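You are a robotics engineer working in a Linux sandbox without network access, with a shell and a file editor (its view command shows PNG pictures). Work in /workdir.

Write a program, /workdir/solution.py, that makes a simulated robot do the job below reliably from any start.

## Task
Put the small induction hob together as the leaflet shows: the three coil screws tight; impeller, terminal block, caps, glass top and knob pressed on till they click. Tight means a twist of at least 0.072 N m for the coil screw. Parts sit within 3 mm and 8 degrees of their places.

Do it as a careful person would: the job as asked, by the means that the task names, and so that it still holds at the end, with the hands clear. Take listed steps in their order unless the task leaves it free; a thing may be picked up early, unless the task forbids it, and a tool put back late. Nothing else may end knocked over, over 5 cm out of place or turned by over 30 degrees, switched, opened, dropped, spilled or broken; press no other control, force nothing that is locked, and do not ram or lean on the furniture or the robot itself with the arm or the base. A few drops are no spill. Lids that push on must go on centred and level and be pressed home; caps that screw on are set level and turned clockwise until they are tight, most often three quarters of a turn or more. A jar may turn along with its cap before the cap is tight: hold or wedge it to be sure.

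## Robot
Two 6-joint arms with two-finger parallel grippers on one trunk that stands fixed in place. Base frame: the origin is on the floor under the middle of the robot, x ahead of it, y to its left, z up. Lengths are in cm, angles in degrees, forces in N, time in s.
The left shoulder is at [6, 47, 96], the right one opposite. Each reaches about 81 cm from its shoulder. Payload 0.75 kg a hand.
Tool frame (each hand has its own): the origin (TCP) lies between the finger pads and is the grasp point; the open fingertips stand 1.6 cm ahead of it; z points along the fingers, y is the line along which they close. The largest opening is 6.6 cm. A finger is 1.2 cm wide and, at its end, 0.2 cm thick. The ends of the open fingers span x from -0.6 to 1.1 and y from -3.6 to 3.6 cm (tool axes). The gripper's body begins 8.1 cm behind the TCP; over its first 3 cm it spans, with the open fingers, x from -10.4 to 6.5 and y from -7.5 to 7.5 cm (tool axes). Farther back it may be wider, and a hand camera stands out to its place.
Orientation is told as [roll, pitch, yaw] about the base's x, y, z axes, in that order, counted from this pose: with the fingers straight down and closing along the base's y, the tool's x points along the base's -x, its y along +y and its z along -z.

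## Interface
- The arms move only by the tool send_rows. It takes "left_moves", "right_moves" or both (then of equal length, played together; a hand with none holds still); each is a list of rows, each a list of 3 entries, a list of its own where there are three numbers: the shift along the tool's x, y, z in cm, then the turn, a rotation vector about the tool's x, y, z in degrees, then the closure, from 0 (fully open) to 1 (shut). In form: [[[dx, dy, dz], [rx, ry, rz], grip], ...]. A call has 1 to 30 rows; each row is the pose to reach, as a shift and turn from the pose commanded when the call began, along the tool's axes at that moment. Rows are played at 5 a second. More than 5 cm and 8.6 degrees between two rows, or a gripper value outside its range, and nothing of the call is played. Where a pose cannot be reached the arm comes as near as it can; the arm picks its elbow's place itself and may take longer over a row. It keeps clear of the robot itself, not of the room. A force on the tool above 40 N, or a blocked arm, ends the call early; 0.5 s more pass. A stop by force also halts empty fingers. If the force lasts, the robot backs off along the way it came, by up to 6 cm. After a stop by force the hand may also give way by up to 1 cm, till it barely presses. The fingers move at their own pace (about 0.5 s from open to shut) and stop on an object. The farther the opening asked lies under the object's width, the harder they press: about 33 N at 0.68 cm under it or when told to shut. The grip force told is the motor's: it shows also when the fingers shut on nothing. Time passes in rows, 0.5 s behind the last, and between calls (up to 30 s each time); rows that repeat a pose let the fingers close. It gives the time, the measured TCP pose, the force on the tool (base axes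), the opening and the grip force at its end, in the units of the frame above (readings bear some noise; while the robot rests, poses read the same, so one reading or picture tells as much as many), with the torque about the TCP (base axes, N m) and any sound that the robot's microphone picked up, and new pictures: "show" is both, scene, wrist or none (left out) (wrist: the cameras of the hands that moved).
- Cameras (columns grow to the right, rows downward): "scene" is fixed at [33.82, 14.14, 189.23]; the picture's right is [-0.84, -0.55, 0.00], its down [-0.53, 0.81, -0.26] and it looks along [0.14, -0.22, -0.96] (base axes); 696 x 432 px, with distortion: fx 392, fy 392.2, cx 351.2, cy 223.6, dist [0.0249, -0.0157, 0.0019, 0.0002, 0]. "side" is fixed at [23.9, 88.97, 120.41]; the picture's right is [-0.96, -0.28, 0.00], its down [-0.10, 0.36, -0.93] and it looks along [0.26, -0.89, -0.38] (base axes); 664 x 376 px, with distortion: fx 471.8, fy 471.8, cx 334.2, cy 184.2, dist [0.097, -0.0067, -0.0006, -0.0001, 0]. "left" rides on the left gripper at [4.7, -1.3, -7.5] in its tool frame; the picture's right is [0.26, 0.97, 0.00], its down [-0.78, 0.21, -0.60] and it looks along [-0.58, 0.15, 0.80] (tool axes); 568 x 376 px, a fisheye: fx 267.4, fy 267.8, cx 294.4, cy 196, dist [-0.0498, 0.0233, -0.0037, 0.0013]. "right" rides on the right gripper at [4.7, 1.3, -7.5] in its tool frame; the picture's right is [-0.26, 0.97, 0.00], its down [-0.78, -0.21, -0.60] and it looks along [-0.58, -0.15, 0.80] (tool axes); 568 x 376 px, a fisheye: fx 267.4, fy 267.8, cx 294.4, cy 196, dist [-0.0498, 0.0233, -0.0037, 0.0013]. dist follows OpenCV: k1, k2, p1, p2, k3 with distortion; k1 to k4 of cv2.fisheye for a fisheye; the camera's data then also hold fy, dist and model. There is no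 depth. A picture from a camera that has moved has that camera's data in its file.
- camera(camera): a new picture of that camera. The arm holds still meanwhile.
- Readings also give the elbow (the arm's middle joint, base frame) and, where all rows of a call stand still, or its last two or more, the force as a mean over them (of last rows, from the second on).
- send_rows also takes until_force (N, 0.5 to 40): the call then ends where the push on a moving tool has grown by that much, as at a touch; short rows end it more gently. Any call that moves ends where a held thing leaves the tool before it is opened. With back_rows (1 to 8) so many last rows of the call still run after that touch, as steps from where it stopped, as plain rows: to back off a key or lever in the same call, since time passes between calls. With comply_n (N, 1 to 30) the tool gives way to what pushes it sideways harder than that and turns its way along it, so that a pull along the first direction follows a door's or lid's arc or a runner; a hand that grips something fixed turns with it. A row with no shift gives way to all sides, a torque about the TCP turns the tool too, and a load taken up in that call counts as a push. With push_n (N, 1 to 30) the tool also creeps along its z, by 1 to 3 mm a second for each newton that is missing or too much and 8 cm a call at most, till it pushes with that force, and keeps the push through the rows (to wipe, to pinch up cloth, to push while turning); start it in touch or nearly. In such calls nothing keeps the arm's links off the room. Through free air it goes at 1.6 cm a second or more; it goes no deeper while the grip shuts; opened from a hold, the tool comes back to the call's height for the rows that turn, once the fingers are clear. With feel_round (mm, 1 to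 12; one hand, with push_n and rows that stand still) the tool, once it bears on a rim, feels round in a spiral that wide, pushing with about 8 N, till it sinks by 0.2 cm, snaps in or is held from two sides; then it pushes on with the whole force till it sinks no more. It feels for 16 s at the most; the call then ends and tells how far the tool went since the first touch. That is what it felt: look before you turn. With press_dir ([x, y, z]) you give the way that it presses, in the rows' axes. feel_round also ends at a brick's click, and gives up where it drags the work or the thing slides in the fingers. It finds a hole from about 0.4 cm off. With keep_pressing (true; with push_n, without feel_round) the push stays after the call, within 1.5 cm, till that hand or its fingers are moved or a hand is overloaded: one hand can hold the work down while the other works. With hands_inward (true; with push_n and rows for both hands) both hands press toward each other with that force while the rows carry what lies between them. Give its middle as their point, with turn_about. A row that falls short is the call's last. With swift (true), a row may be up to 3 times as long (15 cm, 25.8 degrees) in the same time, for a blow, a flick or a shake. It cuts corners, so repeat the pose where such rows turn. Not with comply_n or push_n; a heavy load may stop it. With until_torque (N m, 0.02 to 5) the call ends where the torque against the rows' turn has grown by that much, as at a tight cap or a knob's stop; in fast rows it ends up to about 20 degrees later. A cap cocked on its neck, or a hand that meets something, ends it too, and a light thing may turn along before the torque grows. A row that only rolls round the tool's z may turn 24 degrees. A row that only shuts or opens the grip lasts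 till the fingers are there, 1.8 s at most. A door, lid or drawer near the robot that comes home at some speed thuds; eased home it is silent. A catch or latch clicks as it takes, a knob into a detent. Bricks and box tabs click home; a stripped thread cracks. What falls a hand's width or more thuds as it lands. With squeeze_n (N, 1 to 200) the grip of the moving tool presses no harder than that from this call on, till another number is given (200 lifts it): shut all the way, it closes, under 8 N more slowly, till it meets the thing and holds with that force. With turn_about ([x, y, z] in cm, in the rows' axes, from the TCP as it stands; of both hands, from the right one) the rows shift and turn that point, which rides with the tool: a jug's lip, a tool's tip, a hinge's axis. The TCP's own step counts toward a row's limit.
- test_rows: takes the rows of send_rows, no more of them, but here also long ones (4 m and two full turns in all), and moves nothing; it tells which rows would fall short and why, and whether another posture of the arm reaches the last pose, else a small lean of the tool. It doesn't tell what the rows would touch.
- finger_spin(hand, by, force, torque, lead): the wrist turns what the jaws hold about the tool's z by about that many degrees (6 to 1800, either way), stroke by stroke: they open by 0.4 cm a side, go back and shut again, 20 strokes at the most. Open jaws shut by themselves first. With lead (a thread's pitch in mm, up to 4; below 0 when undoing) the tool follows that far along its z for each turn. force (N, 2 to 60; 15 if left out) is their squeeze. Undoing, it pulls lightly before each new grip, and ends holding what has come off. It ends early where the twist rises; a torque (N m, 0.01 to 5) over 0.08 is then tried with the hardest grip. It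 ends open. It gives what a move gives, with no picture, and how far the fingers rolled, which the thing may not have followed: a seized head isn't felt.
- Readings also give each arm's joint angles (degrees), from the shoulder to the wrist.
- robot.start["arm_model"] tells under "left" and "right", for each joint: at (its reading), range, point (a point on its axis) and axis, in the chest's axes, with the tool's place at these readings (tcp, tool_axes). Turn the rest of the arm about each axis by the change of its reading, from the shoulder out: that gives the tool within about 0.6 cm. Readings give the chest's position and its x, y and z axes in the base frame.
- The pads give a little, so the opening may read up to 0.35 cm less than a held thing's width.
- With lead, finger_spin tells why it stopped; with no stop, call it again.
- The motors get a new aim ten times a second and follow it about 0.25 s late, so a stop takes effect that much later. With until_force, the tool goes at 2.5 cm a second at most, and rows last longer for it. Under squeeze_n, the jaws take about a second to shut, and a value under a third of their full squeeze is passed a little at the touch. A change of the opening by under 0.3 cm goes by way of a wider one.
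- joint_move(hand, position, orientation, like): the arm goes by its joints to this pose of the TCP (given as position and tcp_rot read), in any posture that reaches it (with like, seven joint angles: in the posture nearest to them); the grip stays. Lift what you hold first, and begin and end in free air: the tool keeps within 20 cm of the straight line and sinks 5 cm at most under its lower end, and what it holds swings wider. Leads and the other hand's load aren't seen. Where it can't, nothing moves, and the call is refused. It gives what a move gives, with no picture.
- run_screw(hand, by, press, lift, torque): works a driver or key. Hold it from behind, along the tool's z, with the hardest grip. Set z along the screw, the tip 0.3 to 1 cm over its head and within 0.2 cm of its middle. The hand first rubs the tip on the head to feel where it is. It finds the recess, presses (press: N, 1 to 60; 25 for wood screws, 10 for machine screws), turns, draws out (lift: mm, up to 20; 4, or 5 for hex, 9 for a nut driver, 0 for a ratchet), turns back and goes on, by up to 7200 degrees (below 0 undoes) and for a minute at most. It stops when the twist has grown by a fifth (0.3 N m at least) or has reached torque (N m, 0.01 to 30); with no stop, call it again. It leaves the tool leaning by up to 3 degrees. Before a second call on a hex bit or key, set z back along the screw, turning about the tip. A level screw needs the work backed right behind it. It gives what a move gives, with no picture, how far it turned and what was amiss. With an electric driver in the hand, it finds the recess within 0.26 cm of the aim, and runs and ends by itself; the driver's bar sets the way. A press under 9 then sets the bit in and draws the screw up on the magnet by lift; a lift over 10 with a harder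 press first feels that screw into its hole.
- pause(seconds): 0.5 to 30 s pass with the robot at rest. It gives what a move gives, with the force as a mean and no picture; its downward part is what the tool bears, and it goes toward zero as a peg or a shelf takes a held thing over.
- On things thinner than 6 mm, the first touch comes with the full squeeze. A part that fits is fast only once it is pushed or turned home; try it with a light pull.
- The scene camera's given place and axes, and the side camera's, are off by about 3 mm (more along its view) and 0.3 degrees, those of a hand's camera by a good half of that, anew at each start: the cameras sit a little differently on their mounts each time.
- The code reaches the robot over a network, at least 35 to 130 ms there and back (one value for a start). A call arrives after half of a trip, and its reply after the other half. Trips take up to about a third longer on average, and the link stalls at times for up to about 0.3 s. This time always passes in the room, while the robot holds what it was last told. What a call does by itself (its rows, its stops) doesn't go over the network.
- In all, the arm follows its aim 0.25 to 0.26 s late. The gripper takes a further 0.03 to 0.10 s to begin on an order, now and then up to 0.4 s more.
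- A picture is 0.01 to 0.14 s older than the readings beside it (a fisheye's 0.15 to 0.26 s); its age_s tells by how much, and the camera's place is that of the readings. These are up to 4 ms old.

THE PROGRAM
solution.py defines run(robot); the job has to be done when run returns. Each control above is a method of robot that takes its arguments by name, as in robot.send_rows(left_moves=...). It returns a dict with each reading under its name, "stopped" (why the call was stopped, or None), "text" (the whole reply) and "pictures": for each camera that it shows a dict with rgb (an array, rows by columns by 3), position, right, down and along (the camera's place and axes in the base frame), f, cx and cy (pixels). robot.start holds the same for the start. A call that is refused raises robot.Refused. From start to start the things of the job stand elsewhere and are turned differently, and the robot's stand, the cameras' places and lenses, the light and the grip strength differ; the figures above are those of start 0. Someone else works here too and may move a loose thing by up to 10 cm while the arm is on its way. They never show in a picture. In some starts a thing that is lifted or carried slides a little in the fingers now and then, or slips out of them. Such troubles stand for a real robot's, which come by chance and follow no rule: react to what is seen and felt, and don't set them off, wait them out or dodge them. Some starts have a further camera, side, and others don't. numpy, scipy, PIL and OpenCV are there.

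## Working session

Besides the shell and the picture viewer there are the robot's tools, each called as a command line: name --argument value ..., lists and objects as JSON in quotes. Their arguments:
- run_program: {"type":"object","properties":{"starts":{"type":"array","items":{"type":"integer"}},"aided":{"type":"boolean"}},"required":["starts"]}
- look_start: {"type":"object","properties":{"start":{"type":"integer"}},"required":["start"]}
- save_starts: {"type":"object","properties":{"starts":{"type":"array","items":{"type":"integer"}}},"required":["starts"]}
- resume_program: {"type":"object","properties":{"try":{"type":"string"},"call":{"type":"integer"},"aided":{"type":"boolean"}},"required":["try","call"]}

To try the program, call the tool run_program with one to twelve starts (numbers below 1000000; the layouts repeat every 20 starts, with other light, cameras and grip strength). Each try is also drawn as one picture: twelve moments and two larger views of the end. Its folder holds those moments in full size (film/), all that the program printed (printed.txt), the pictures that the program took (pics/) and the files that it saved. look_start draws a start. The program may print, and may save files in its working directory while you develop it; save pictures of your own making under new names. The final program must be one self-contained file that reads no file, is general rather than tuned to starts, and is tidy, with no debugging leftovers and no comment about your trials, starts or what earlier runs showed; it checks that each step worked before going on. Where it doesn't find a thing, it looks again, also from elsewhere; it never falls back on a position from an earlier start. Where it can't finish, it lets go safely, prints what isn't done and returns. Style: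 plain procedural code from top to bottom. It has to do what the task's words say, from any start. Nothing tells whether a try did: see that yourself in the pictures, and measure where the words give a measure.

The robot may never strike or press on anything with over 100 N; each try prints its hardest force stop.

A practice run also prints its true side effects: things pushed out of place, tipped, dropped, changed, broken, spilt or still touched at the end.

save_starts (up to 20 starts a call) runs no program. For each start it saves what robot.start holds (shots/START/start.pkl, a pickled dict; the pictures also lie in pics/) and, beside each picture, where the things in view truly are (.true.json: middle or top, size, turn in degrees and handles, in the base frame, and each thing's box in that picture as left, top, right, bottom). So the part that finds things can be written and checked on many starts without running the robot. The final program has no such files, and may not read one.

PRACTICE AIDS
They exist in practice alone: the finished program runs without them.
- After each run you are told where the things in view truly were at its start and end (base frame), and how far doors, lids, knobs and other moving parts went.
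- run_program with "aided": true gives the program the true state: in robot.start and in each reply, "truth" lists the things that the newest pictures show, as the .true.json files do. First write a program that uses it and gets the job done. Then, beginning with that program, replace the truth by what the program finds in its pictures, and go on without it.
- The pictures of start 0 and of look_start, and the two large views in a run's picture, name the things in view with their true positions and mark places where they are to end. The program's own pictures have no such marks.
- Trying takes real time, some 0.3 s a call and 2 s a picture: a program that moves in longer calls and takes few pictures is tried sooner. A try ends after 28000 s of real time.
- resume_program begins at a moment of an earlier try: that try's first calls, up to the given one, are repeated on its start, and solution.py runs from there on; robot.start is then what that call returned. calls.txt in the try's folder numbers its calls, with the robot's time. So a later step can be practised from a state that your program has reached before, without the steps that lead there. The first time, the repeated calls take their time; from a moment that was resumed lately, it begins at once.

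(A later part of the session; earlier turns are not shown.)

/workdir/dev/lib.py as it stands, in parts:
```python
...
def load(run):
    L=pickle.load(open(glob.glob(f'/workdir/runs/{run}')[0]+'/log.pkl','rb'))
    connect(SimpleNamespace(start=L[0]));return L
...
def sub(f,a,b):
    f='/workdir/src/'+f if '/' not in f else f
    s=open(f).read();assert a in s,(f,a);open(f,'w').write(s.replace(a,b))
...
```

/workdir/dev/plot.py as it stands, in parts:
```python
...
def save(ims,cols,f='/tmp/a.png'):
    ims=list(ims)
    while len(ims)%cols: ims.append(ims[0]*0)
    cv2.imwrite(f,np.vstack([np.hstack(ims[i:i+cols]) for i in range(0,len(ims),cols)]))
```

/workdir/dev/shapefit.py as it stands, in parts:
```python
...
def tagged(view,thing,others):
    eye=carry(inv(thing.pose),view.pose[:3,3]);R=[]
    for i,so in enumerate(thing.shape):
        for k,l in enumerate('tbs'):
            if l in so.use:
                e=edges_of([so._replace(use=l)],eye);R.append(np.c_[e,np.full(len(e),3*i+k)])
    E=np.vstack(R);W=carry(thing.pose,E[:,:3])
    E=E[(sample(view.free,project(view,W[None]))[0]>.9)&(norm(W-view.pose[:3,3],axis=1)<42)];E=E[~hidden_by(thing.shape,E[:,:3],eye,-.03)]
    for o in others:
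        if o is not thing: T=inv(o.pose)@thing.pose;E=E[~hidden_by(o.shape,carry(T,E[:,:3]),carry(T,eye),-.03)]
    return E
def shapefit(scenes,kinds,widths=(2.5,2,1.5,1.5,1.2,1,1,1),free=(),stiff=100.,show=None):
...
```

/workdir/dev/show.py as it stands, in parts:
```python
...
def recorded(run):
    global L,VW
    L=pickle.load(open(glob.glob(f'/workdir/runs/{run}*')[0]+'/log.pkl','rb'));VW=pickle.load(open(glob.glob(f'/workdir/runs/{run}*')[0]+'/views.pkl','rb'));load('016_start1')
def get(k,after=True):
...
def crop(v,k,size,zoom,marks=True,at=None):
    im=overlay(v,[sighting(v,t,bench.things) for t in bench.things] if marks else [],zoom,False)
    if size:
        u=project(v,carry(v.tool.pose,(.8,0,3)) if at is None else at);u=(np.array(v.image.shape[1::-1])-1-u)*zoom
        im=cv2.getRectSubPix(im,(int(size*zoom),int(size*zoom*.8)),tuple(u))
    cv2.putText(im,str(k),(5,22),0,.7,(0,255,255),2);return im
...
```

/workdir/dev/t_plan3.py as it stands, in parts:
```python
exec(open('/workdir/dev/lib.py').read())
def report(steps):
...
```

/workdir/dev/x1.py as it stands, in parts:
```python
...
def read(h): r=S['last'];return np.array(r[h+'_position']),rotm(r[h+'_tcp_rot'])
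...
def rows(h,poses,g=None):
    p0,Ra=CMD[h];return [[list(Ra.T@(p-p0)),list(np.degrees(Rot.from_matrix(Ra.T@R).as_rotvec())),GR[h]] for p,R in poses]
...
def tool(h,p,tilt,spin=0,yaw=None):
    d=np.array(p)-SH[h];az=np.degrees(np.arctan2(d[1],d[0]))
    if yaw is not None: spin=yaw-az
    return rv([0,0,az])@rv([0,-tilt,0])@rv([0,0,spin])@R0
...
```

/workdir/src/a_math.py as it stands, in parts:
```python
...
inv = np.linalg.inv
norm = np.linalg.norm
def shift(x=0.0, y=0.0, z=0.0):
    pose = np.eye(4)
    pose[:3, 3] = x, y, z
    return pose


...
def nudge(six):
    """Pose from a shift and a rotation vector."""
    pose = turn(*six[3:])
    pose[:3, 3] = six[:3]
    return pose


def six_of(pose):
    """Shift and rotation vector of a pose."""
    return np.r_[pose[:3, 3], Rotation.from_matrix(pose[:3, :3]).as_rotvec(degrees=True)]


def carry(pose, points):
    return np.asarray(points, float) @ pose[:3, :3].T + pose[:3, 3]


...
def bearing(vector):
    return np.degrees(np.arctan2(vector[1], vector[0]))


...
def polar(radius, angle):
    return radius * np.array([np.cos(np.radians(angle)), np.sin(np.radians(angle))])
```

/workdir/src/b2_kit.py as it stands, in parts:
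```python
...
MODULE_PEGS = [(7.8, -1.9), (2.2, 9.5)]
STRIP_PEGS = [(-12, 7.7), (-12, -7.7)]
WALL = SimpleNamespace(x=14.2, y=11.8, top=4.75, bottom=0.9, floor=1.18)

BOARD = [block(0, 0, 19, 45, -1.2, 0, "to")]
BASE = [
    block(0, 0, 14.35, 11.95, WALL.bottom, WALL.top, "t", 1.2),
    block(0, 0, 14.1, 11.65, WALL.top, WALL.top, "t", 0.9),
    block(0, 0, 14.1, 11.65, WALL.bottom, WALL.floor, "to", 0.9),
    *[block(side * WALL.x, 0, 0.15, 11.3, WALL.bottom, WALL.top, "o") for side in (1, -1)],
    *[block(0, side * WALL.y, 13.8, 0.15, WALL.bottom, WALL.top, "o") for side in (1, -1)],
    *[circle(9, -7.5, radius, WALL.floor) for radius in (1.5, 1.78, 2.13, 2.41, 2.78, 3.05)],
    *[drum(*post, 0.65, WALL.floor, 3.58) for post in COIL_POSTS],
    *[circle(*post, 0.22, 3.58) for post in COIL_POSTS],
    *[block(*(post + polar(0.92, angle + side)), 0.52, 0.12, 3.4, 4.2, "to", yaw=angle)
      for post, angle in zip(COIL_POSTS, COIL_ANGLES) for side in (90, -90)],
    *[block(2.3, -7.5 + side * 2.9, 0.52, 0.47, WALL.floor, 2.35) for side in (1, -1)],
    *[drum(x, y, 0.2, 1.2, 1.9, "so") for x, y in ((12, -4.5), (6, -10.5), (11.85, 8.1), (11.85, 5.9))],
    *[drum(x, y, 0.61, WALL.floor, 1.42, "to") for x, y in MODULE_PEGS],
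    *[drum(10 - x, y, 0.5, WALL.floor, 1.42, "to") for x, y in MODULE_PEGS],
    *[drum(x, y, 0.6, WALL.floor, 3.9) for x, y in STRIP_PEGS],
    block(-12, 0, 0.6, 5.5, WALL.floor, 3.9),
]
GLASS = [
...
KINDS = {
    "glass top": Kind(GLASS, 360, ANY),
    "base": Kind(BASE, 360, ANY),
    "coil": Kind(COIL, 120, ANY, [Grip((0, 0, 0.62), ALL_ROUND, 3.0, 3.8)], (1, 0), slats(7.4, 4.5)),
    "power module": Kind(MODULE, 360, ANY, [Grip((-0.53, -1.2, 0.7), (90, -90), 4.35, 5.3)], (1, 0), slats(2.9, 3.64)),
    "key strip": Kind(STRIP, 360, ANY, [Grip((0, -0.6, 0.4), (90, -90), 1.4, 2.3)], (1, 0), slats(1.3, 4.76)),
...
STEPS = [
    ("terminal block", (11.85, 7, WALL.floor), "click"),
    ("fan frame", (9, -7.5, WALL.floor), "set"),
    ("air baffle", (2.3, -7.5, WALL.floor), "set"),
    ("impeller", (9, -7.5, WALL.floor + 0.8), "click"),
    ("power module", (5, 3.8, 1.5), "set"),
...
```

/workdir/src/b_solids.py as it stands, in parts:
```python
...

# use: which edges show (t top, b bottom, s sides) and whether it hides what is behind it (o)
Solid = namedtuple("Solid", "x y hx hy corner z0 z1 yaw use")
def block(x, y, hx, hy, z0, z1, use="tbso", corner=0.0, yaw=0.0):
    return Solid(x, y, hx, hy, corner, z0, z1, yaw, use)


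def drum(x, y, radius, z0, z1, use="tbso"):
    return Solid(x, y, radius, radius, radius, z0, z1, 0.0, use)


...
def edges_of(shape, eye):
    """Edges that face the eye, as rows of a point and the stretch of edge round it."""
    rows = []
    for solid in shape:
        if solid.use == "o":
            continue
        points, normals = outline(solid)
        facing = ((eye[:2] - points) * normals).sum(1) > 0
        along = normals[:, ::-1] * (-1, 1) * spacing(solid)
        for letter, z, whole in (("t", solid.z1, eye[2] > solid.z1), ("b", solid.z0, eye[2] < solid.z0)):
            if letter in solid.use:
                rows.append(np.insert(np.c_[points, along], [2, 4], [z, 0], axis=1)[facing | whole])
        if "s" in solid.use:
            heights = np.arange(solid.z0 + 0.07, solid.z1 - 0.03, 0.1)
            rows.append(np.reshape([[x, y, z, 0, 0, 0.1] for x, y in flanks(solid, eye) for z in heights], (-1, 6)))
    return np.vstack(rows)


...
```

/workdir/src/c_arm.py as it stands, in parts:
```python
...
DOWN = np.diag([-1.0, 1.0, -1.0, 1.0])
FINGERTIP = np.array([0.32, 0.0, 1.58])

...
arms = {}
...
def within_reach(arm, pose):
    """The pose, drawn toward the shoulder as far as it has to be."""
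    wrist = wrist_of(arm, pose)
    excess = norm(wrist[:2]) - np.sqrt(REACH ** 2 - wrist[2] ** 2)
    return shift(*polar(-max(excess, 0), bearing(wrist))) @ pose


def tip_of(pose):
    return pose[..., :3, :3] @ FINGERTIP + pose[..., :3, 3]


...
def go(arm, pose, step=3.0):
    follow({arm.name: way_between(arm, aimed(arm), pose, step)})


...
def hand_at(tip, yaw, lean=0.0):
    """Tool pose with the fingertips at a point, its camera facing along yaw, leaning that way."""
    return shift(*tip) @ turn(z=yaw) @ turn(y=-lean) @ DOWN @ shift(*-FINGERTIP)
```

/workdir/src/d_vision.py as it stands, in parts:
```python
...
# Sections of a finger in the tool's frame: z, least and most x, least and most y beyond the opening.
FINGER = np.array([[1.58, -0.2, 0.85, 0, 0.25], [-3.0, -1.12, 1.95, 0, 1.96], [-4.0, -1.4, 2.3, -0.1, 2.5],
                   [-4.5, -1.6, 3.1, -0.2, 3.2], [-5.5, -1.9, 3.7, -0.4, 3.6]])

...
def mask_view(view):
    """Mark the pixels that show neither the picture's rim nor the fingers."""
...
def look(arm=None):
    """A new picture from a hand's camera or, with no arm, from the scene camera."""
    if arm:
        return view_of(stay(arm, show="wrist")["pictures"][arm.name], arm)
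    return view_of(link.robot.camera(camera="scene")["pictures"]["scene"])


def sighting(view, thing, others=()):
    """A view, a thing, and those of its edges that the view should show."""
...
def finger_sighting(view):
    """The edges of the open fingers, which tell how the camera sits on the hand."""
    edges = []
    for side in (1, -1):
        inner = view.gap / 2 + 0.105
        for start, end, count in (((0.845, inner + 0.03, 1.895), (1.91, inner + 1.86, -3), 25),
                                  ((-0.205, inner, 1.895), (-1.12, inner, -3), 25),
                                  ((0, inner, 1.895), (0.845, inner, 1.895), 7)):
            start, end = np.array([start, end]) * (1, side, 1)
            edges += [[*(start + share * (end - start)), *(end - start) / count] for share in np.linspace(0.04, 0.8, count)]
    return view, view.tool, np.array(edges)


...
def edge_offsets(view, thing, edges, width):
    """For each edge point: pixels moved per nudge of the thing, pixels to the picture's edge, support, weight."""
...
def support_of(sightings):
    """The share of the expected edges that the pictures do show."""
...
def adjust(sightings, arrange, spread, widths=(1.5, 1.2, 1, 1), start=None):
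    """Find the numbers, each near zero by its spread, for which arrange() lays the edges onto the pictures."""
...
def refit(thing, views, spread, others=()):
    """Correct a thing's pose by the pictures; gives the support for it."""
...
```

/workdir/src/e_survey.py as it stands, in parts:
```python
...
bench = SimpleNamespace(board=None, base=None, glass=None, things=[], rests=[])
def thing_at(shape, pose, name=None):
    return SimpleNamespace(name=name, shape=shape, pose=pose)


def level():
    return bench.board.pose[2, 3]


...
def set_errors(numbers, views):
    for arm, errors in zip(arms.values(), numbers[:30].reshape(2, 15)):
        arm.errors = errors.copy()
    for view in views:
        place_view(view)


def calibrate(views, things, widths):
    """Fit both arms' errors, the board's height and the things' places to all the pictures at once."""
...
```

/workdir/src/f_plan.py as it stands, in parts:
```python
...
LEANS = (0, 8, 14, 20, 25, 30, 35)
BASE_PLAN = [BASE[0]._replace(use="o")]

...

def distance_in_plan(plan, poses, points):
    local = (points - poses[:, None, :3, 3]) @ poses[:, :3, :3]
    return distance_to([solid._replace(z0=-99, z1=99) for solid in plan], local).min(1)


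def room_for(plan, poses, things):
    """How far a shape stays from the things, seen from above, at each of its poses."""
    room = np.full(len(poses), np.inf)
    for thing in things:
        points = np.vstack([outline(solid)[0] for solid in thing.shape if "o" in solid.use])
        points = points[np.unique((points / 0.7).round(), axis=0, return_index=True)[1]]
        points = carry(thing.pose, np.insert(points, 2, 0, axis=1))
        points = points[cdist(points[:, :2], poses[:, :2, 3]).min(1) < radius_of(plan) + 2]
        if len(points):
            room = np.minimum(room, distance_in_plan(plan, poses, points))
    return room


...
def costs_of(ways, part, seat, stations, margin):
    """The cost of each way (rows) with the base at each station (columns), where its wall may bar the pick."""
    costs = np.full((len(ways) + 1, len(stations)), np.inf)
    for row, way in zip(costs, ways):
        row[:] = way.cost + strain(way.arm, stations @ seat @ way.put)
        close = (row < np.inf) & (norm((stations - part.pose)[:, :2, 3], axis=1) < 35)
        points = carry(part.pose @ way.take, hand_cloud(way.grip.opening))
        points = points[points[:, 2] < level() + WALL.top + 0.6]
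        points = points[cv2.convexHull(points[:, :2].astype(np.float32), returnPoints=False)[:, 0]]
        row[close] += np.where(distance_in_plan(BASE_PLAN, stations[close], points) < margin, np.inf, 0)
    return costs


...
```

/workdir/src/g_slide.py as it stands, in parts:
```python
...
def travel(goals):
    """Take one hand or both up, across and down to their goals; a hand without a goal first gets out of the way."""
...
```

```bash
cd /workdir && cat > /tmp/ed.py <<'E'
exec(open('/workdir/dev/lib.py').read())
sub('d_vision.py','''[[1.58, -0.2, 0.85, 0, 0.25], [-3.0, -1.12, 1.95, 0, 1.96], [-4.0, -1.4, 2.3, -0.1, 2.5],
                   [-4.5, -1.6, 3.1, -0.2, 3.2], [-5.5, -1.9, 3.7, -0.4, 3.6]]''','''[[1.58, -0.27, 0.9, 0, 0.28], [-3.0, -1.95, 1.95, 0, 2.15], [-4.0, -2.35, 2.3, -0.1, 2.6],
                   [-4.5, -2.55, 3.1, -0.2, 3.2], [-5.5, -2.9, 3.7, -0.4, 3.6]]''')
sub('f_plan.py','BASE_PLAN = [BASE[0]._replace(use="o")]','BASE_PLAN = [BASE[0]._replace(use="o", corner=0.0)]')
sub('b2_kit.py','0.15, 11.3, WALL.bottom','0.15, 11.95, WALL.bottom');sub('b2_kit.py','13.8, 0.15, WALL.bottom','14.35, 0.15, WALL.bottom')
sub('f_plan.py','''        points = points[cv2.convexHull(points[:, :2].astype(np.float32), returnPoints=False)[:, 0]]
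''','')
sub('f_plan.py','''        points = points[np.unique((points / 0.7).round(), axis=0, return_index=True)[1]]
''','')
sub('f_plan.py','''def distance_in_plan(plan, poses, points):
''','''def distance_in_plan(plan, poses, points):
    points = points[np.unique((points[:, :2] / 0.6).round(), axis=0, return_index=True)[1]]
''')
E
python /tmp/ed.py; cat > dev/x6.py <<'E'
RESUME='/workdir/runs/023_start18/state_at9.pkl'
def main():
    for h,c in (('left',(48,11)),('right',(48,-8))):
        a=arms[h];a.grip=0.0;head=bearing(np.array(c)-a.shoulder[:2])
        travel({h:hand_at((*c,level()+10),head)})
        for r,lean,z in [(r,0,10) for r in (-150,-100,-50,0,50,100,150)]+[(120,20,12),(60,25,11),(0,30,9),(-60,25,11),(-120,20,12),(0,-20,14)]:
            tip=np.array(c)+polar(lean*.2,head+r)
            go(a,within_reach(a,hand_at((*tip,level()+z),head+r,lean)));look(a)
E
./mk.sh x6
```

```text
1543 solution.py
```

resume_program --try "023_start18" --call 472 --aided true

```text
start 18: the program ran to its end; ended at 822 s after 55 calls; force stops 0; side effects: none; picture: runs/026_start18/film.png
truly, at the start (base frame, cm): cooling fan frame middle [69.8, -41.5, 76.0], turned -90.0 degrees; green power module middle [49.8, -23.5, 77.1], turned -90.0 degrees; key and display strip middle [39.8, -1.5, 78.1], turned -90.0 degrees; touch key spring middle [52.8, -34.5, 76.0], turned -90.0 degrees; touch key spring middle [52.8, -39.0, 76.0], turned -90.0 degrees; air baffle middle [46.8, -41.5, 76.3], turned -90.0 degrees; induction coil middle [65.4, -25.5, 76.8], turned -90.0 degrees; sensor holder middle [52.8, -43.5, 75.9], turned -90.0 degrees; heat sensor middle [40.8, -32.5, 76.0], turned -90.0 degrees; fan impeller middle [60.3, -41.5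, 75.9], turned -90.0 degrees; red retaining cap middle [39.8, 15.0, 75.8], turned -90.0 degrees; red retaining cap middle [39.8, 19.4, 75.8], turned -90.0 degrees; red retaining cap middle [39.8, 23.8, 75.8], turned -90.0 degrees; red retaining cap middle [39.8, 28.2, 75.8], turned -90.0 degrees; mains terminal block middle [46.8, -34.0, 76.0], turned -90.0 degrees; coil screw middle [40.8, -17.5, 75.8], turned -90.0 degrees
truly, at the end (base frame, cm): cooling fan frame middle [61.4, 14.4, 77.2], turned 1.0 degrees; green power module middle [50.2, 10.3, 77.7], turned 1.0 degrees; key and display strip middle [54.2, -6.6, 81.1], turned 1.0 degrees; touch key spring middle [52.8, -34.5, 76.0], turned -90.0 degrees; touch key spring middle [52.8, -39.0, 76.0], turned -90.0 degrees; air baffle middle [61.5, 7.7, 77.5], turned 1.0 degrees; induction coil middle [65.4, -25.5, 76.8], turned -90.0 degrees; sensor holder middle [52.8, -43.5, 75.9], turned -90.0 degrees; heat sensor middle [40.8, -32.5, 76.0], turned -90.0 degrees; fan impeller middle [61.4, 14.5, 77.9], turned 136.0 degrees; red retaining cap middle [61.9, -6.5, 80.0], turned -29.0 degrees; red retaining cap middle [39.8, 19.4, 75.8], turned -90.0 degrees; red retaining cap middle [55.8, 13.2, 77.5], turned -89.0 degrees; red retaining cap middle [46.5, -6.7, 80.0], turned -5.0 degrees; mains terminal block middle [46.8, 17.3, 77.3], turned 1.0 degrees; coil screw middle [40.8, -17.5, 75.8], turned -90.0 degrees
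```

```bash
cd /workdir && cat > dev/t_cal2.py <<'E'
exec(open('/workdir/dev/show.py').read())
recorded('026');V=[get(k) for k in range(len(VW))]
def resid(tag):
    R=[]
    for v in V:
        p=v.pose;ss=[sighting(v,t,bench.things) for t in bench.things];tip=shift(*tip_of(v.tool.pose)-(0,0,6))
        def arr(n): v.pose=tip@nudge(n)@inv(tip)@p
        n=adjust(ss,arr,(.3,.3,.3,.6,.6,.6));R.append(np.r_[n,support_of(ss)]);v.pose=p
    R=np.array(R);print(tag,'rms',np.sqrt((R[:13]**2).mean(0)),np.sqrt((R[13:]**2).mean(0)));return R
def fingers():
    for a in arms.values():
        v=[v for v in V if v.arm is a];ss=[finger_sighting(u) for u in v];P=[u.tool.pose for u in v]
        def arr(n):
            for u,p in zip(v,P): u.tool.pose=p@nudge(n)
        print(a.name,a.errors,'fingers',adjust(ss,arr,(.3,.3,.3,1,1,1)),round(support_of(ss),2));arr(np.zeros(6))
fingers();print(resid('before'))
fs=finger_sighting
for use in (1,0):
    if not use: finger_sighting=lambda v:(v,v.tool,np.zeros((0,6)))
    for w in (4,4,3,3,2,2,1.5,1),(2,1.5,1,1,1,1): print(calibrate(V,[bench.board,*bench.things],w))
    finger_sighting=fs;fingers();R=resid('after');print(level(),bench.base.pose[:3,3])
print(R)
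E
python dev/t_cal2.py
```

```text
left [ 0.46  0.1  -0.02 -1.18  2.66 -1.6   0.37 -0.   -0.04  0.08  0.06 -0.07 -0.43 -0.02 -0.25] fingers [ 0.88 -0.48  0.6  -1.59  1.09 -0.17] 0.22
right [ 0.41 -0.02  0.25 -0.63 -0.71 -3.02 -0.33 -0.02  0.04  0.03  0.08  0.25 -0.11 -0.07  0.08] fingers [ 0.92  0.76 -0.21 -2.05 -0.76  0.43] 0.23
before rms [0.06 0.05 0.16 0.27 0.44 0.17 0.69] [0.06 0.09 0.19 0.14 0.33 0.09 0.72]
[[-0.02 -0.07 -0.11  0.16 -0.79 -0.05  0.64]
 [-0.   -0.1  -0.21 -0.06 -0.34  0.15  0.65]
 [ 0.01 -0.03 -0.21  0.36 -0.39 -0.04  0.7 ]
 [ 0.12 -0.08 -0.23  0.14 -0.35  0.19  0.7 ]
 [ 0.07 -0.   -0.16 -0.08  0.03 -0.09  0.66]
 [ 0.08  0.01 -0.16 -0.42  0.    0.12  0.73]
 [-0.    0.02 -0.21 -0.38 -0.83  0.09  0.7 ]
 [ 0.06  0.02 -0.15 -0.3  -0.36  0.07  0.74]
 [ 0.06  0.03 -0.11 -0.25  0.11 -0.23  0.71]
 [ 0.03 -0.04 -0.01  0.34 -0.28  0.33  0.7 ]
 [ 0.06 -0.07 -0.12  0.21 -0.64  0.29  0.67]
 [ 0.04 -0.05 -0.11  0.28 -0.43 -0.19  0.64]
 [ 0.11 -0.02 -0.21  0.23 -0.01 -0.13  0.74]
 [ 0.04 -0.16 -0.22 -0.09 -0.03 -0.03  0.71]
 [ 0.11 -0.15 -0.19  0.   -0.29 -0.09  0.76]
 [ 0.12 -0.09 -0.16 -0.1  -0.11 -0.05  0.73]
 [ 0.13  0.03 -0.29 -0.06 -0.61 -0.2   0.74]
 [ 0.01  0.04 -0.22  0.1  -0.49 -0.07  0.72]
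 [-0.01 -0.   -0.22  0.27 -0.36 -0.05  0.7 ]
 [ 0.01 -0.11 -0.19  0.07  0.25  0.09  0.68]
 [ 0.01 -0.08 -0.15  0.12 -0.11 -0.07  0.7 ]
 [ 0.05 -0.06 -0.18  0.13 -0.33  0.01  0.7 ]
 [ 0.03 -0.06 -0.12 -0.04 -0.47 -0.17  0.71]
 [ 0.05 -0.07 -0.1  -0.04 -0.27  0.07  0.73]
 [ 0.05 -0.1  -0.15 -0.31 -0.27 -0.04  0.72]
 [ 0.05  0.02 -0.16 -0.14 -0.13 -0.02  0.77]]
0.7114965364236133
0.7143225136219469
left [ 0.56 -0.03  0.24 -1.02  2.23 -1.48  0.33 -0.12  0.03  0.01  0.08  0.04 -0.24  0.02 -0.23] fingers [ 0.02  0.02  0.32 -1.26 -2.61  0.48] 0.49
right [ 0.21 -0.2   0.53 -0.78 -1.01 -3.18 -0.43  0.05 -0.03  0.03  0.09  0.3  -0.27 -0.08  0.13] fingers [ 0.89  0.74 -0.14 -1.63 -0.76  0.69] 0.24
after rms [0.04 0.02 0.03 0.17 0.19 0.16 0.71] [0.03 0.04 0.05 0.1  0.19 0.09 0.73]
75.17372608798217 [53.77  5.36 75.16]
0.7194394901659324
0.7212287649663138
left [ 0.56 -0.13  0.13 -0.98  2.32 -1.69  0.39 -0.13  0.03 -0.07  0.07 -0.06 -0.09 -0.01 -0.03] fingers [ 0.51  0.23 -0.36 -1.61 -0.43  0.65] 0.36
right [ 0.18 -0.23  0.36 -0.79 -0.92 -2.98 -0.4   0.02 -0.03 -0.04  0.09  0.18 -0.16 -0.04 -0.07] fingers [ 0.53 -0.2   0.04  0.37  0.65  0.99] 0.29
after rms [0.03 0.02 0.03 0.15 0.15 0.15 0.71] [0.02 0.02 0.04 0.08 0.19 0.07 0.73]
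75.43339831602282 [53.87  5.33 75.42]
[[-0.   -0.05  0.06  0.35 -0.22 -0.17  0.64]
 [-0.   -0.03 -0.03 -0.12  0.32  0.02  0.65]
 [-0.03  0.04 -0.04  0.13  0.06 -0.15  0.7 ]
 [ 0.03 -0.02 -0.01 -0.01 -0.06  0.09  0.71]
 [-0.03  0.   -0.02 -0.04 -0.08 -0.07  0.7 ]
 [ 0.02 -0.02  0.02 -0.04  0.14  0.13  0.76]
 [-0.02 -0.02 -0.    0.03 -0.25  0.08  0.72]
 [ 0.05 -0.03  0.02  0.04  0.13  0.2   0.77]
 [ 0.01  0.02 -0.04  0.05  0.03  0.07  0.74]
 [-0.04  0.01  0.04  0.13 -0.08  0.15  0.69]
 [ 0.01 -0.01  0.04 -0.02 -0.07  0.03  0.68]
 [ 0.02  0.    0.03  0.3  -0.03 -0.35  0.66]
 [ 0.02  0.   -0.02  0.11 -0.05 -0.07  0.75]
 [ 0.02 -0.   -0.04  0.13  0.21  0.02  0.74]
 [ 0.   -0.01 -0.01  0.04 -0.03 -0.    0.78]
 [-0.01 -0.02 -0.01  0.06  0.09  0.02  0.74]
 [ 0.03  0.04 -0.11 -0.03 -0.25 -0.14  0.75]
 [-0.02  0.03 -0.03  0.01 -0.1  -0.05  0.72]
 [ 0.01  0.02 -0.01  0.1  -0.03 -0.07  0.7 ]
 [ 0.04 -0.01  0.01 -0.04  0.46  0.04  0.7 ]
 [ 0.01 -0.03  0.05 -0.03  0.07  0.02  0.71]
 [ 0.01 -0.02  0.01  0.06  0.08  0.09  0.7 ]
 [-0.01 -0.01 -0.    0.01 -0.02 -0.12  0.72]
 [ 0.01 -0.   -0.    0.05 -0.02  0.08  0.73]
 [-0.04  0.01 -0.05 -0.21 -0.32  0.11  0.72]
 [-0.02  0.01 -0.01 -0.06  0.06  0.05  0.77]]
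```

```bash
cd /workdir && sed -i 's/adjust(ss,arr,(.3,.3,.3,1,1,1))/adjust(ss,arr,(.3,.3,.3,.01,.01,.01),(5,4,3,2,2,1.5,1,1),np.zeros(6))/; s/print(resid(.before.))/resid("before")/; $d' dev/t_cal2.py && python dev/t_cal2.py
```

```text
left [ 0.46  0.1  -0.02 -1.18  2.66 -1.6   0.37 -0.   -0.04  0.08  0.06 -0.07 -0.43 -0.02 -0.25] fingers [ 0.02 -0.01 -0.05 -0.01 -0.    0.  ] 0.74
right [ 0.41 -0.02  0.25 -0.63 -0.71 -3.02 -0.33 -0.02  0.04  0.03  0.08  0.25 -0.11 -0.07  0.08] fingers [-0.    0.    0.    0.01 -0.    0.  ] 0.75
before rms [0.06 0.05 0.16 0.27 0.44 0.17 0.69] [0.06 0.09 0.19 0.14 0.33 0.09 0.72]
0.7114965364236133
0.7143225136219469
left [ 0.56 -0.03  0.24 -1.02  2.23 -1.48  0.33 -0.12  0.03  0.01  0.08  0.04 -0.24  0.02 -0.23] fingers [-0.03  0.01  0.07 -0.01 -0.    0.  ] 0.74
right [ 0.21 -0.2   0.53 -0.78 -1.01 -3.18 -0.43  0.05 -0.03  0.03  0.09  0.3  -0.27 -0.08  0.13] fingers [-0.02 -0.    0.05  0.   -0.    0.  ] 0.75
after rms [0.04 0.02 0.03 0.17 0.19 0.16 0.71] [0.03 0.04 0.05 0.1  0.19 0.09 0.73]
75.17372608798217 [53.77  5.36 75.16]
0.7194394901659324
0.7212287649663138
left [ 0.56 -0.13  0.13 -0.98  2.32 -1.69  0.39 -0.13  0.03 -0.07  0.07 -0.06 -0.09 -0.01 -0.03] fingers [-0.09 -0.02 -0.02 -0.01 -0.    0.01] 0.74
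right [ 0.18 -0.23  0.36 -0.79 -0.92 -2.98 -0.4   0.02 -0.03 -0.04  0.09  0.18 -0.16 -0.04 -0.07] fingers [-0.09  0.03 -0.07  0.01 -0.   -0.01] 0.74
after rms [0.03 0.02 0.03 0.15 0.15 0.15 0.71] [0.02 0.02 0.04 0.08 0.19 0.07 0.73]
75.43339831602282 [53.87  5.33 75.42]
```

```bash
cd /workdir && cat > /tmp/ed.py <<'E'
exec(open('/workdir/dev/lib.py').read())
sub('d_vision.py','''[[1.58, -0.27, 0.9, 0, 0.28], [-3.0, -1.95, 1.95, 0, 2.15], [-4.0, -2.35, 2.3, -0.1, 2.6],
                   [-4.5, -2.55, 3.1, -0.2, 3.2], [-5.5, -2.9, 3.7, -0.4, 3.6]]''','''[[1.58, -0.36, 0.83, 0, 0.28], [-3.0, -2.05, 1.87, 0, 2.15], [-4.0, -2.45, 2.2, -0.1, 2.6],
                   [-4.5, -2.65, 3.0, -0.2, 3.2], [-5.5, -3.0, 3.6, -0.4, 3.6]]''')
sub('d_vision.py','''((0.845, inner + 0.03, 1.895), (1.91, inner + 1.86, -3), 25),
                                  ((-0.205, inner, 1.895), (-1.12, inner, -3), 25),
                                  ((0, inner, 1.895), (0.845, inner, 1.895), 7))''','''((0.76, inner + 0.03, 1.87), (1.825, inner + 1.86, -3.03), 25),
                                  ((-0.29, inner, 1.87), (-1.205, inner, -3.03), 25),
                                  ((-0.1, inner, 1.87), (0.76, inner, 1.87), 7))''')
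sub('c_arm.py','[0.32, 0.0, 1.58]','[0.24, 0.0, 1.58]')
E
python /tmp/ed.py; cat > dev/t_shape2.py <<'E'
exec(open('/workdir/dev/show.py').read());exec(open('/workdir/dev/shapefit.py').read())
recorded('026');V=[get(k) for k in range(len(VW))]
for w in (4,4,3,3,2,2,1.5,1),(2,1.5,1,1,1,1): print(calibrate(V,[bench.board,*bench.things],w))
print(level(),bench.base.pose[:3,3],[a.errors for a in arms.values()])
pickle.dump(({h:a.errors for h,a in arms.items()},bench.board.pose,[t.pose for t in bench.things]),open('dev/data/cal026.pkl','wb'))
kinds={n:list(k.shape) for n,k in KINDS.items()};kinds['board']=list(BOARD)
T=[thing_at(kinds[t.name],t.pose,t.name) for t in bench.things]+[thing_at(kinds['board'],bench.board.pose,'board')]
F=[thing_at(kinds[s[0]],bench.base.pose@shift(*s[1]),s[0]) for s in STEPS[:9]]
for it in range(2):
    for f in F+T:
        p=f.pose;s=refit(f,[v for v in V if norm(v.pose[:3,3]-f.pose[:3,3])<32] or V,(.1,.1,.15,.01,.01,.5 if len(f.shape)>2 else .001),T+F) if f.name!='base' else 0
        if it: print(f.name,round(s,2),six_of(inv(bench.base.pose)@f.pose)[[0,1,2,5]])
    shapefit([(v,T+F) for v in V],kinds,(1.5,1.2,1,1),show=['x'] if it==0 else ['base','key strip','cap','power module','air baffle','impeller','fan frame'])
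E
time python dev/t_shape2.py
```

```text
0.7201742061429872
0.724094195412095
75.42510875940064 [53.84  5.28 75.42] [array([ 0.52, -0.13,  0.14, -0.98,  2.32, -1.49,  0.39, -0.16,  0.03, -0.07,  0.07, -0.06, -0.09,  0.07, -0.2 ]), array([ 0.12, -0.29,  0.45, -0.8 , -0.96, -3.15, -0.47,  0.02, -0.03, -0.04,  0.09,  0.21, -0.15, -0.1 ,  0.08])]
terminal block 0.89 [11.96  7.03  1.2   0.4 ]
fan frame 0.86 [ 8.96 -7.48  1.18  0.06]
air baffle 0.88 [ 2.28 -7.51  1.18 -0.  ]
impeller 0.77 [ 8.97 -7.46  2.03 -0.  ]
power module 0.8 [5.01 3.77 1.49 0.18]
key strip 0.86 [-11.99  -0.03   3.93  -0.1 ]
cap 0.89 [-11.99   7.72   4.09  -0.  ]
cap 0.85 [-11.97  -7.7    4.14  -0.  ]
cap 0.9 [ 7.79 -1.88  1.73 -0.  ]
glass top 0.77 [ 30.75  -5.46  -0.15 -89.96]
base 0 [-0.  0.  0.  0.]
coil 0.78 [-30.82  -9.76   0.96 -90.72]
screwdriver 0.0 [ 33.49  13.6    0.1  -90.58]
knob 0.81 [-43.73  13.68  -0.07 -90.53]
sensor holder 0.69 [-48.49   1.89  -0.04 -90.53]
heat sensor 0.92 [-37.5   13.64  -0.08 -90.53]
cap 0.85 [ 14.16  14.02   0.04 -90.53]
spring 0.0 [-39.61   1.76  -0.07 -90.53]
spring 0.6 [-44.17   1.81  -0.1  -90.53]
screw 0.79 [-30.6   13.6   -0.02 -90.53]
screw 0.85 [-26.66  13.56  -0.03 -90.53]
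screw 0.9 [-22.65  13.52  -0.02 -90.53]
board 0.94 [ -6.79  -1.78  -0.07 -90.62]
base
  0 0.00 0.00 h 14.40 12.01 z 4.56 t82
  1 0.00 0.00 h 13.99 11.73 z 4.80 t74
  2 0.00 0.00 h 13.98 11.12 z 1.61 t65
  7 9.00 -7.50 h 1.50 z 1.18 
  8 9.00 -7.50 h 1.78 z 1.18 
  9 9.00 -7.50 h 2.13 z 1.18 
  10 9.00 -7.50 h 2.41 z 1.18 
  11 9.00 -7.50 h 2.78 z 1.18 
  12 9.00 -7.50 h 3.05 z 1.18 
  13 10.28 0.04 h 0.67 z 1.19 3.62 t72 s56
  14 -1.70 6.93 h 0.66 z 1.18 3.56 t76 s54
  15 -1.68 -6.90 h 0.66 z 1.18 3.58 t79 s47
  16 10.29 0.06 h 0.20 z 3.55 
  17 -1.69 6.94 h 0.21 z 3.49 
  18 -1.66 -6.88 h 0.20 z 3.52 
  19 10.29 1.03 h 0.50 0.03 z 3.98 t72
  20 10.27 -0.96 h 0.48 0.03 z 4.03 t80
  21 -2.57 6.45 h 0.56 0.03 z 3.96 t75
  22 -0.93 7.37 h 0.49 0.12 z 3.96 t77
  23 -0.78 -7.36 h 0.54 0.03 z 4.04 t76
  24 -2.57 -6.44 h 0.49 0.03 z 3.94 t82
  25 2.31 -4.55 h 0.50 0.44 z 1.22 2.34 t69 s56
  26 2.35 -10.23 h 0.54 0.46 z 1.20 2.51 t39 s38
  27 11.97 -4.43 h 0.13 z 1.90 s54
  28 6.22 -10.45 h 0.31 z 1.90 s37
  29 11.83 8.02 h 0.38 z 1.90 s4
  30 11.88 5.98 h 0.26 z 1.90 s7
  31 7.80 -1.90 h 0.61 z 1.42 
  32 2.20 9.50 h 0.61 z 1.42 
  33 2.20 -1.90 h 0.50 z 1.42 
  34 7.80 9.50 h 0.50 z 1.42 
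  35 -11.95 7.69 h 0.53 z 1.14 3.90 s29
  36 -11.87 -7.82 h 0.39 z 1.15 3.90 s29
  37 -11.95 0.01 h 0.61 5.45 z 1.11 3.90 s14
power module
  0 0.00 0.00 h 3.60 6.49 z 0.16 t87
  1 -0.48 -1.19 h 2.12 1.69 z 0.41 1.83 t58 b66 s63
  2 -1.41 -4.99 h 1.58 0.70 z 0.23 1.65 t92 b83 s69
  3 2.39 4.39 h 0.61 1.39 z 0.24 1.60 t89 b77 s67
  5 2.83 -5.69 h 0.27 z 0.07 
  6 -2.79 5.72 h 0.29 z 0.20 t56
key strip
  0 0.00 0.00 h 1.64 8.53 z 0.07 t90
  1 -0.01 -0.62 h 0.72 1.47 z 0.07 1.31 t91 b75 s71
  2 -0.00 -4.80 h 0.69 0.69 z 0.17 0.69 t73 b79 s73
  3 -0.02 -4.84 h 0.28 z 3.58 t37 s71
  4 0.02 5.48 h 0.37 z 0.90 s53
  5 0.02 2.87 h 0.38 z 0.90 s51
  6 0.09 7.78 h 0.28 z 0.02 
  7 -0.01 -7.69 h 0.31 z 0.04 
fan frame
  0 0.00 0.00 h 3.58 z 0.00 0.18 t72
  1 0.00 0.00 h 0.97 z 0.17 0.40 t13
  2 0.00 0.00 h 3.26 z 1.57 
  3 0.00 0.00 h 3.01 z 1.62 t79
  5 3.20 3.13 h 0.30 z 0.31 
  6 -3.08 -3.17 h 0.36 z 0.26 t78
impeller
  0 0.00 0.00 h 1.22 z 1.31 t75
air baffle
  0 0.00 0.00 h 0.20 2.96 z 2.28 t90 s60
cap
  0 0.00 0.00 h 0.60 z 0.00 1.06 t87 b92 s75
real	0m42.369s
user	1m11.677s
sys	0m0.420s
```

```bash
cd /workdir && cat >> dev/show.py <<'E'
def cal026():
    recorded('026');V=[get(k) for k in range(len(VW))];E,B,P=pickle.load(open('/workdir/dev/data/cal026.pkl','rb'))
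    set_errors(np.r_[E['left'],E['right']],V);bench.board.pose=B
    for t,p in zip(bench.things,P): t.pose=p
    for v in V: mask_view(v)
    return V
E
cat > /tmp/t5.py <<'E'
exec(open('/workdir/dev/show.py').read())
V=cal026()
save([crop(V[22],22,0,3,False)[200:1100,150:1550]],1)
E
python /tmp/t5.py
```

```text
(no output)
```

View /tmp/a.png

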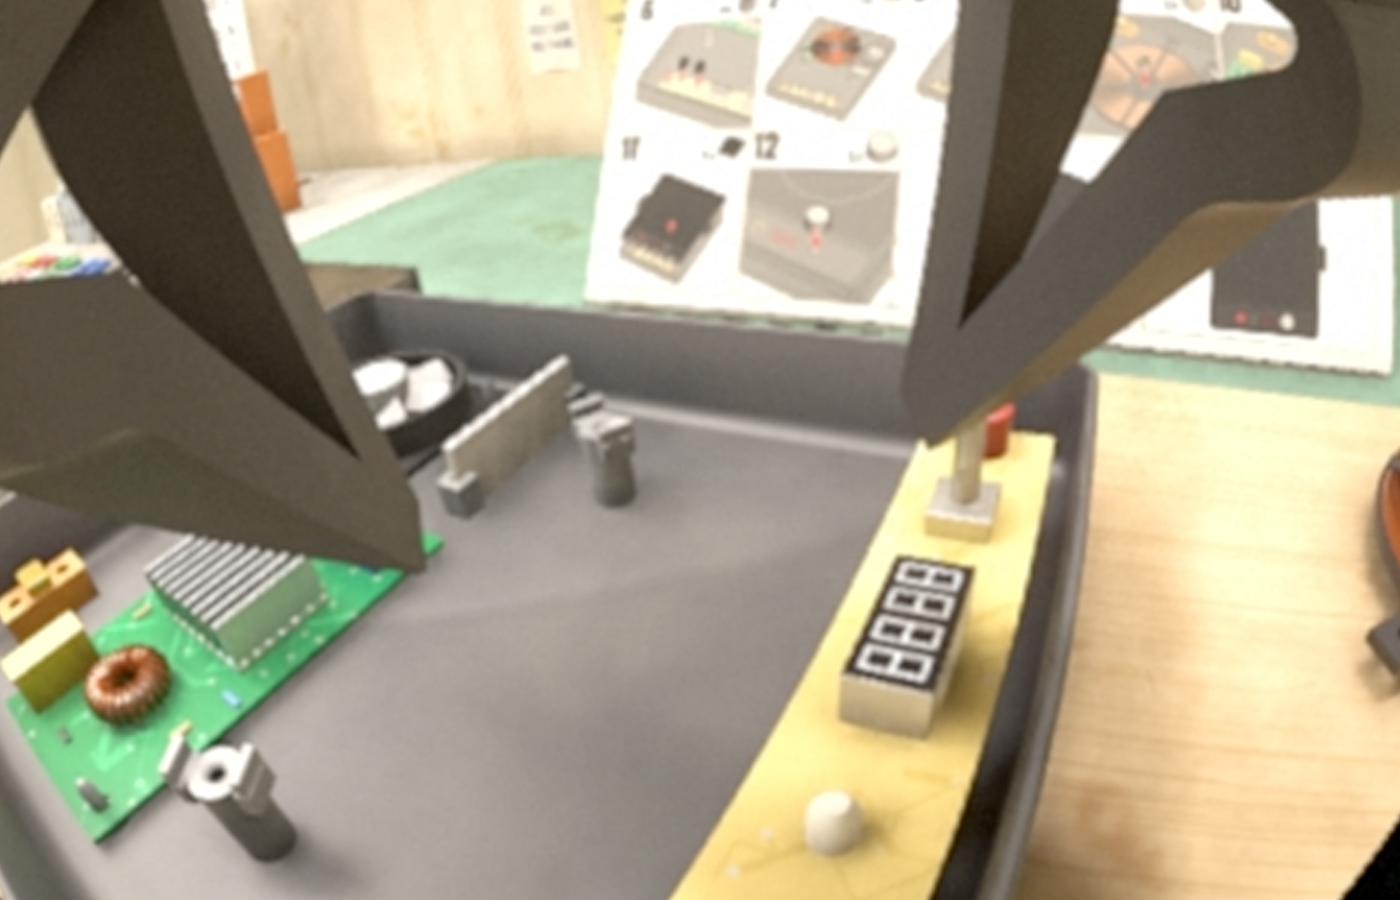

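```bash
cd /workdir && cat > /tmp/ed.py <<'E'
exec(open('/workdir/dev/lib.py').read())
sub('b_solids.py','(t top, b bottom, s sides)','(t top, b bottom, s sides, r a rounded rim)')
sub('b_solids.py','''        if "s" in solid.use:''','''        if "r" in solid.use:
            out, up = polar(0.2, bearing((((eye[:2] - points) * normals).sum(1), eye[2] - solid.z1)) + np.where(facing, 90, -90))
            rows.append(np.c_[points + out[:, None] * normals, solid.z1 + up, along, 0 * up])
        if "s" in solid.use:''')
sub('b2_kit.py','''    block(0, 0, 14.35, 11.95, WALL.bottom, WALL.top, "t", 1.2),
    block(0, 0, 14.1, 11.65, WALL.top, WALL.top, "t", 0.9),
    block(0, 0, 14.1, 11.65, WALL.bottom, WALL.floor, "to", 0.9),
''','''    block(0, 0, WALL.x, WALL.y, WALL.bottom, WALL.top - 0.2, "r", 1.0),
    block(0, 0, WALL.x, WALL.y, WALL.bottom, WALL.floor, "o"),
''')
sub('b2_kit.py','0.15, 11.95, WALL.bottom','0.2, 12, WALL.bottom');sub('b2_kit.py','14.35, 0.15, WALL.bottom','14.4, 0.2, WALL.bottom')
sub('b2_kit.py','WALL.bottom, WALL.top, "o")','WALL.bottom, WALL.top - 0.15, "o")')
sub('b2_kit.py','top=4.75, bottom=0.9, floor=1.18','top=4.8, bottom=0.9, floor=1.2')
sub('b2_kit.py','0.65, WALL.floor, 3.58','0.66, WALL.floor, 3.6');sub('b2_kit.py','0.22, 3.58','0.21, 3.6')
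sub('b2_kit.py','polar(0.92, angle + side)), 0.52, 0.12, 3.4, 4.2,','polar(0.98, angle + side)), 0.5, 0.06, 3.4, 4.0,')
sub('b2_kit.py','(11.85, 8.1), (11.85, 5.9)','(12, 8.1), (12, 5.9)');sub('b2_kit.py','(11.85, 7,','(12, 7,')
sub('b2_kit.py','''    *[drum(x, y, 0.6, WALL.floor, 3.9) for x, y in STRIP_PEGS],
''','''    *[drum(x, y, 0.6, WALL.floor, 3.9) for x, y in STRIP_PEGS],
    *[drum(*peg, 0.2, z, z + 0.7, "s") for pegs, z in ((MODULE_PEGS, 1.5), (STRIP_PEGS, 3.9)) for peg in pegs],
''')
sub('b2_kit.py','1.42, "to"','1.5, "to"');sub('b2_kit.py','0.12,','0.16,');sub('b2_kit.py','0.12)','0.16)')
sub('b2_kit.py','4.02)','4.06)');sub('b2_kit.py','1.62)','1.66)');sub('b2_kit.py','side * 2.9, 0.52, 0.47, WALL.floor, 2.35','side * 2.95, 0.5, 0.45, WALL.floor, 2.35')
sub('f_plan.py','[BASE[0]._replace(use="o", corner=0.0)]','[block(0, 0, 14.4, 12, 0, WALL.top)]')
sub('/workdir/dev/shapefit.py',"if l in so.use:\n","if l=='t' and 'r' in so.use: l='r'\n            if l in so.use:\n")
E
python /tmp/ed.py; sed -i "s/show=\['x'\] if it==0 else .*/show=['x'] if it==0 else ['base'])/; s/if it: print/if it and any(f is u for u in F): print/" dev/t_shape2.py; python dev/t_shape2.py | grep -v ' $'
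cat > dev/t_shape3.py <<'E'
exec(open('/workdir/dev/show.py').read());exec(open('/workdir/dev/shapefit.py').read())
kinds={'base':list(BASE)};S=[]
for run,ks in (('020',None),):
    recorded(run)
    for k in range(len(VW)):
        v=get(k);b=bench.base;b.shape=kinds['base'];s=refit(b,[v],(.3,.3,.1,.2,.2,1.2));n=len(sighting(v,b)[2]);print(k,round(s,2),n,end='; ')
        if s>.55 and n>300: S.append((v,[b]))
shapefit(S,kinds,(1.5,1.2,1,1,1))
E
python dev/t_shape3.py
```

```text
0.764022451229289
0.7672423794707061
75.34520575858116 [53.77  5.35 75.34] [array([ 0.5 , -0.07,  0.1 , -1.03,  2.36, -1.53,  0.34, -0.06,  0.05, -0.07,  0.07, -0.07, -0.05,  0.07, -0.19]), array([ 0.24, -0.23,  0.38, -0.75, -0.91, -3.12, -0.44, -0.03, -0.05, -0.04,  0.09,  0.19, -0.14, -0.1 ,  0.09])]
terminal block 0.87 [11.99  7.03  1.23  0.31]
fan frame 0.89 [ 8.96 -7.48  1.22 -0.  ]
air baffle 0.88 [ 2.28 -7.51  1.21 -0.  ]
impeller 0.78 [ 8.97 -7.47  2.05 -0.  ]
power module 0.8 [5.02 3.78 1.51 0.12]
key strip 0.86 [-12.01  -0.02   3.93  -0.09]
cap 0.89 [-12.     7.73   4.11  -0.  ]
cap 0.85 [-11.99  -7.71   4.16  -0.  ]
cap 0.9 [ 7.79 -1.88  1.74 -0.  ]
base
  0 0.00 0.00 h 13.97 11.69 z 4.56 t80
  12 10.30 0.04 h 0.66 z 1.23 3.57 t72 b70 s57
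  13 -1.69 6.94 h 0.66 z 1.18 3.54 t76 b83 s56
  14 -1.68 -6.90 h 0.66 z 1.18 3.56 t78 b84 s52
  18 10.38 1.03 h 0.59 0.03 z 3.96 t62
  19 10.31 -0.96 h 0.49 0.03 z 4.00 t79
  20 -2.58 6.48 h 0.60 0.03 z 3.95 t71
  21 -0.87 7.38 h 0.47 0.03 z 3.77 t72
  22 -0.82 -7.43 h 0.53 0.03 z 4.03 t77
  23 -2.57 -6.43 h 0.53 0.03 z 3.94 t77
  24 2.31 -4.55 h 0.49 0.44 z 1.23 2.32 t69 b74 s59
  25 2.34 -10.37 h 0.45 0.48 z 1.19 2.33 t44 b25 s39
  26 11.97 -4.42 h 0.14 z 1.90 s53
  27 6.23 -10.47 h 0.31 z 1.90 s35
  28 12.07 8.02 h 0.32 z 1.90 s10
  29 12.06 6.00 h 0.35 z 1.90 s10
  34 -11.95 7.70 h 0.55 z 1.16 3.90 s37
  35 -11.87 -7.75 h 0.42 z 1.14 3.90 s38
  36 7.81 -1.87 h 0.58 z 2.20 s68
  37 2.21 9.52 h 0.23 z 2.20 s76
  38 -11.99 7.73 h 0.59 z 4.60 s85
  39 -12.00 -7.69 h 0.55 z 4.60 s86
  40 -11.96 0.03 h 0.60 5.46 z 1.13 3.90 s16
0 0.8 315; 1 0.86 835; 2 0.82 1368; 3 0.73 301; 4 0.69 454; 5 0.85 974; 6 0.84 1236; base
  0 0.00 0.00 h 14.26 11.85 z 4.48 t94
  6 8.99 -7.49 h 1.49 z 1.20 t99
  7 8.97 -7.50 h 1.77 z 1.16 
  8 8.97 -7.50 h 2.13 z 1.16 
  9 8.98 -7.48 h 2.41 z 1.17 t96
  10 9.01 -7.48 h 2.78 z 1.27 t96
  11 9.00 -7.49 h 3.07 z 1.23 t97
  12 10.31 0.03 h 0.66 z 1.23 3.63 t85 b72 s48
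  13 -1.70 6.91 h 0.65 z 1.21 3.64 t84 b74 s54
  14 -1.68 -6.93 h 0.65 z 1.21 3.62 t80 b69 s45
  15 10.30 -0.00 h 0.24 z 3.60 
  16 -1.71 6.93 h 0.21 z 3.57 
  17 -1.70 -6.93 h 0.21 z 3.58 
  18 10.30 1.01 h 0.50 0.04 z 4.03 t65
  19 10.30 -0.98 h 0.50 0.03 z 3.99 t73
  20 -2.57 6.41 h 0.49 0.03 z 4.03 t77
  21 -0.83 7.42 h 0.49 0.03 z 4.04 t75
  22 -0.78 -7.45 h 0.52 0.03 z 4.01 t82
  23 -2.56 -6.43 h 0.50 0.03 z 3.99 t75
  24 2.31 -4.62 h 0.50 0.45 z 1.18 2.36 t70 b66 s54
  25 2.30 -10.43 h 0.50 0.43 z 1.20 2.35 t72 b70 s46
  26 11.97 -4.50 h 0.23 z 1.90 s69
  27 6.09 -10.48 h 0.17 z 1.90 s48
  28 12.03 8.10 h 0.22 z 1.90 s20
  29 12.00 5.90 h 0.20 z 1.90 
  30 7.79 -1.89 h 0.60 z 1.48 t85
  31 2.23 9.48 h 0.59 z 1.49 t82
  32 2.21 -1.92 h 0.49 z 1.47 t99
  33 7.87 9.47 h 0.48 z 1.44 t97
  34 -11.98 7.68 h 0.61 z 1.17 3.96 t89 b57 s80
  35 -11.97 -7.70 h 0.59 z 1.22 3.97 t85 b77 s73
  36 7.80 -1.91 h 0.24 z 2.20 s67
  37 2.21 9.49 h 0.24 z 2.20 s89
  38 -12.02 7.70 h 0.23 z 4.60 s97
  39 -12.00 -7.71 h 0.24 z 4.60 s99
  40 -11.94 0.02 h 0.58 5.49 z 1.18 3.88 t84 b95 s84
```

```bash
cd /workdir && cat > /tmp/t5.py <<'E'
exec(open('/workdir/dev/show.py').read())
V=cal026();R=[]
for v in V:
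    b=thing_at(BASE[:1],bench.base.pose);_,_,e=sighting(v,b,bench.things)
    if not len(e): continue
    J,o,s,w=edge_offsets(v,b,e,2);eye=carry(inv(b.pose),v.pose[:3,3]);n=e[:,[4,3]]*(1,-1)/.6
    th=bearing((((eye[:2]-e[:,:2])*n).sum(1),eye[2]-e[:,2]));d=polar(1,th+np.where(th<90,90,-90));N=np.c_[n*d[0][:,None],d[1]]
    R.append(np.c_[th,o/(J[:,:3]*N).sum(1),s,abs(n[:,0])])
R=np.vstack(R)
for a in range(40,170,10):
    for k in (R[:,3]>.99,R[:,3]<.01):
        q=R[(R[:,0]>=a)&(R[:,0]<a+10)&k]
        if len(q): print(a,len(q),np.percentile(q[:,1],(20,50,80)),q[:,2].mean().round(2),end=' | ')
    print()
save([crop(V[k],k,0,2)[60:700,120:1020] for k in (3,14)],2)
E
python /tmp/t5.py
```

```text
70 104 [0.07 0.16 0.19] 0.51 | 
80 36 [0.   0.21 0.28] 0.3 | 80 3 [-0.05 -0.05 -0.04] 1.0 | 
90 44 [-0.    0.02  0.04] 1.0 | 90 70 [-0.02 -0.01  0.  ] 1.0 | 
100 167 [-0.07  0.04  0.06] 0.91 | 100 57 [-0.06 -0.02 -0.  ] 0.97 | 
110 57 [-0.12 -0.08  0.02] 0.87 | 110 115 [-0.08 -0.03  0.  ] 0.93 | 
120 106 [-0.19 -0.15 -0.09] 0.72 | 120 248 [-0.11 -0.06 -0.02] 0.9 | 
130 50 [-0.13 -0.08 -0.  ] 0.91 | 130 96 [-0.13 -0.09 -0.03] 0.92 | 
140 87 [0.04 0.07 0.09] 0.96 | 140 251 [-0.11 -0.07 -0.04] 0.94 | 
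150 121 [-0.09 -0.05 -0.02] 0.98 | 150 69 [-0.08 -0.02  0.04] 0.91 | 
```

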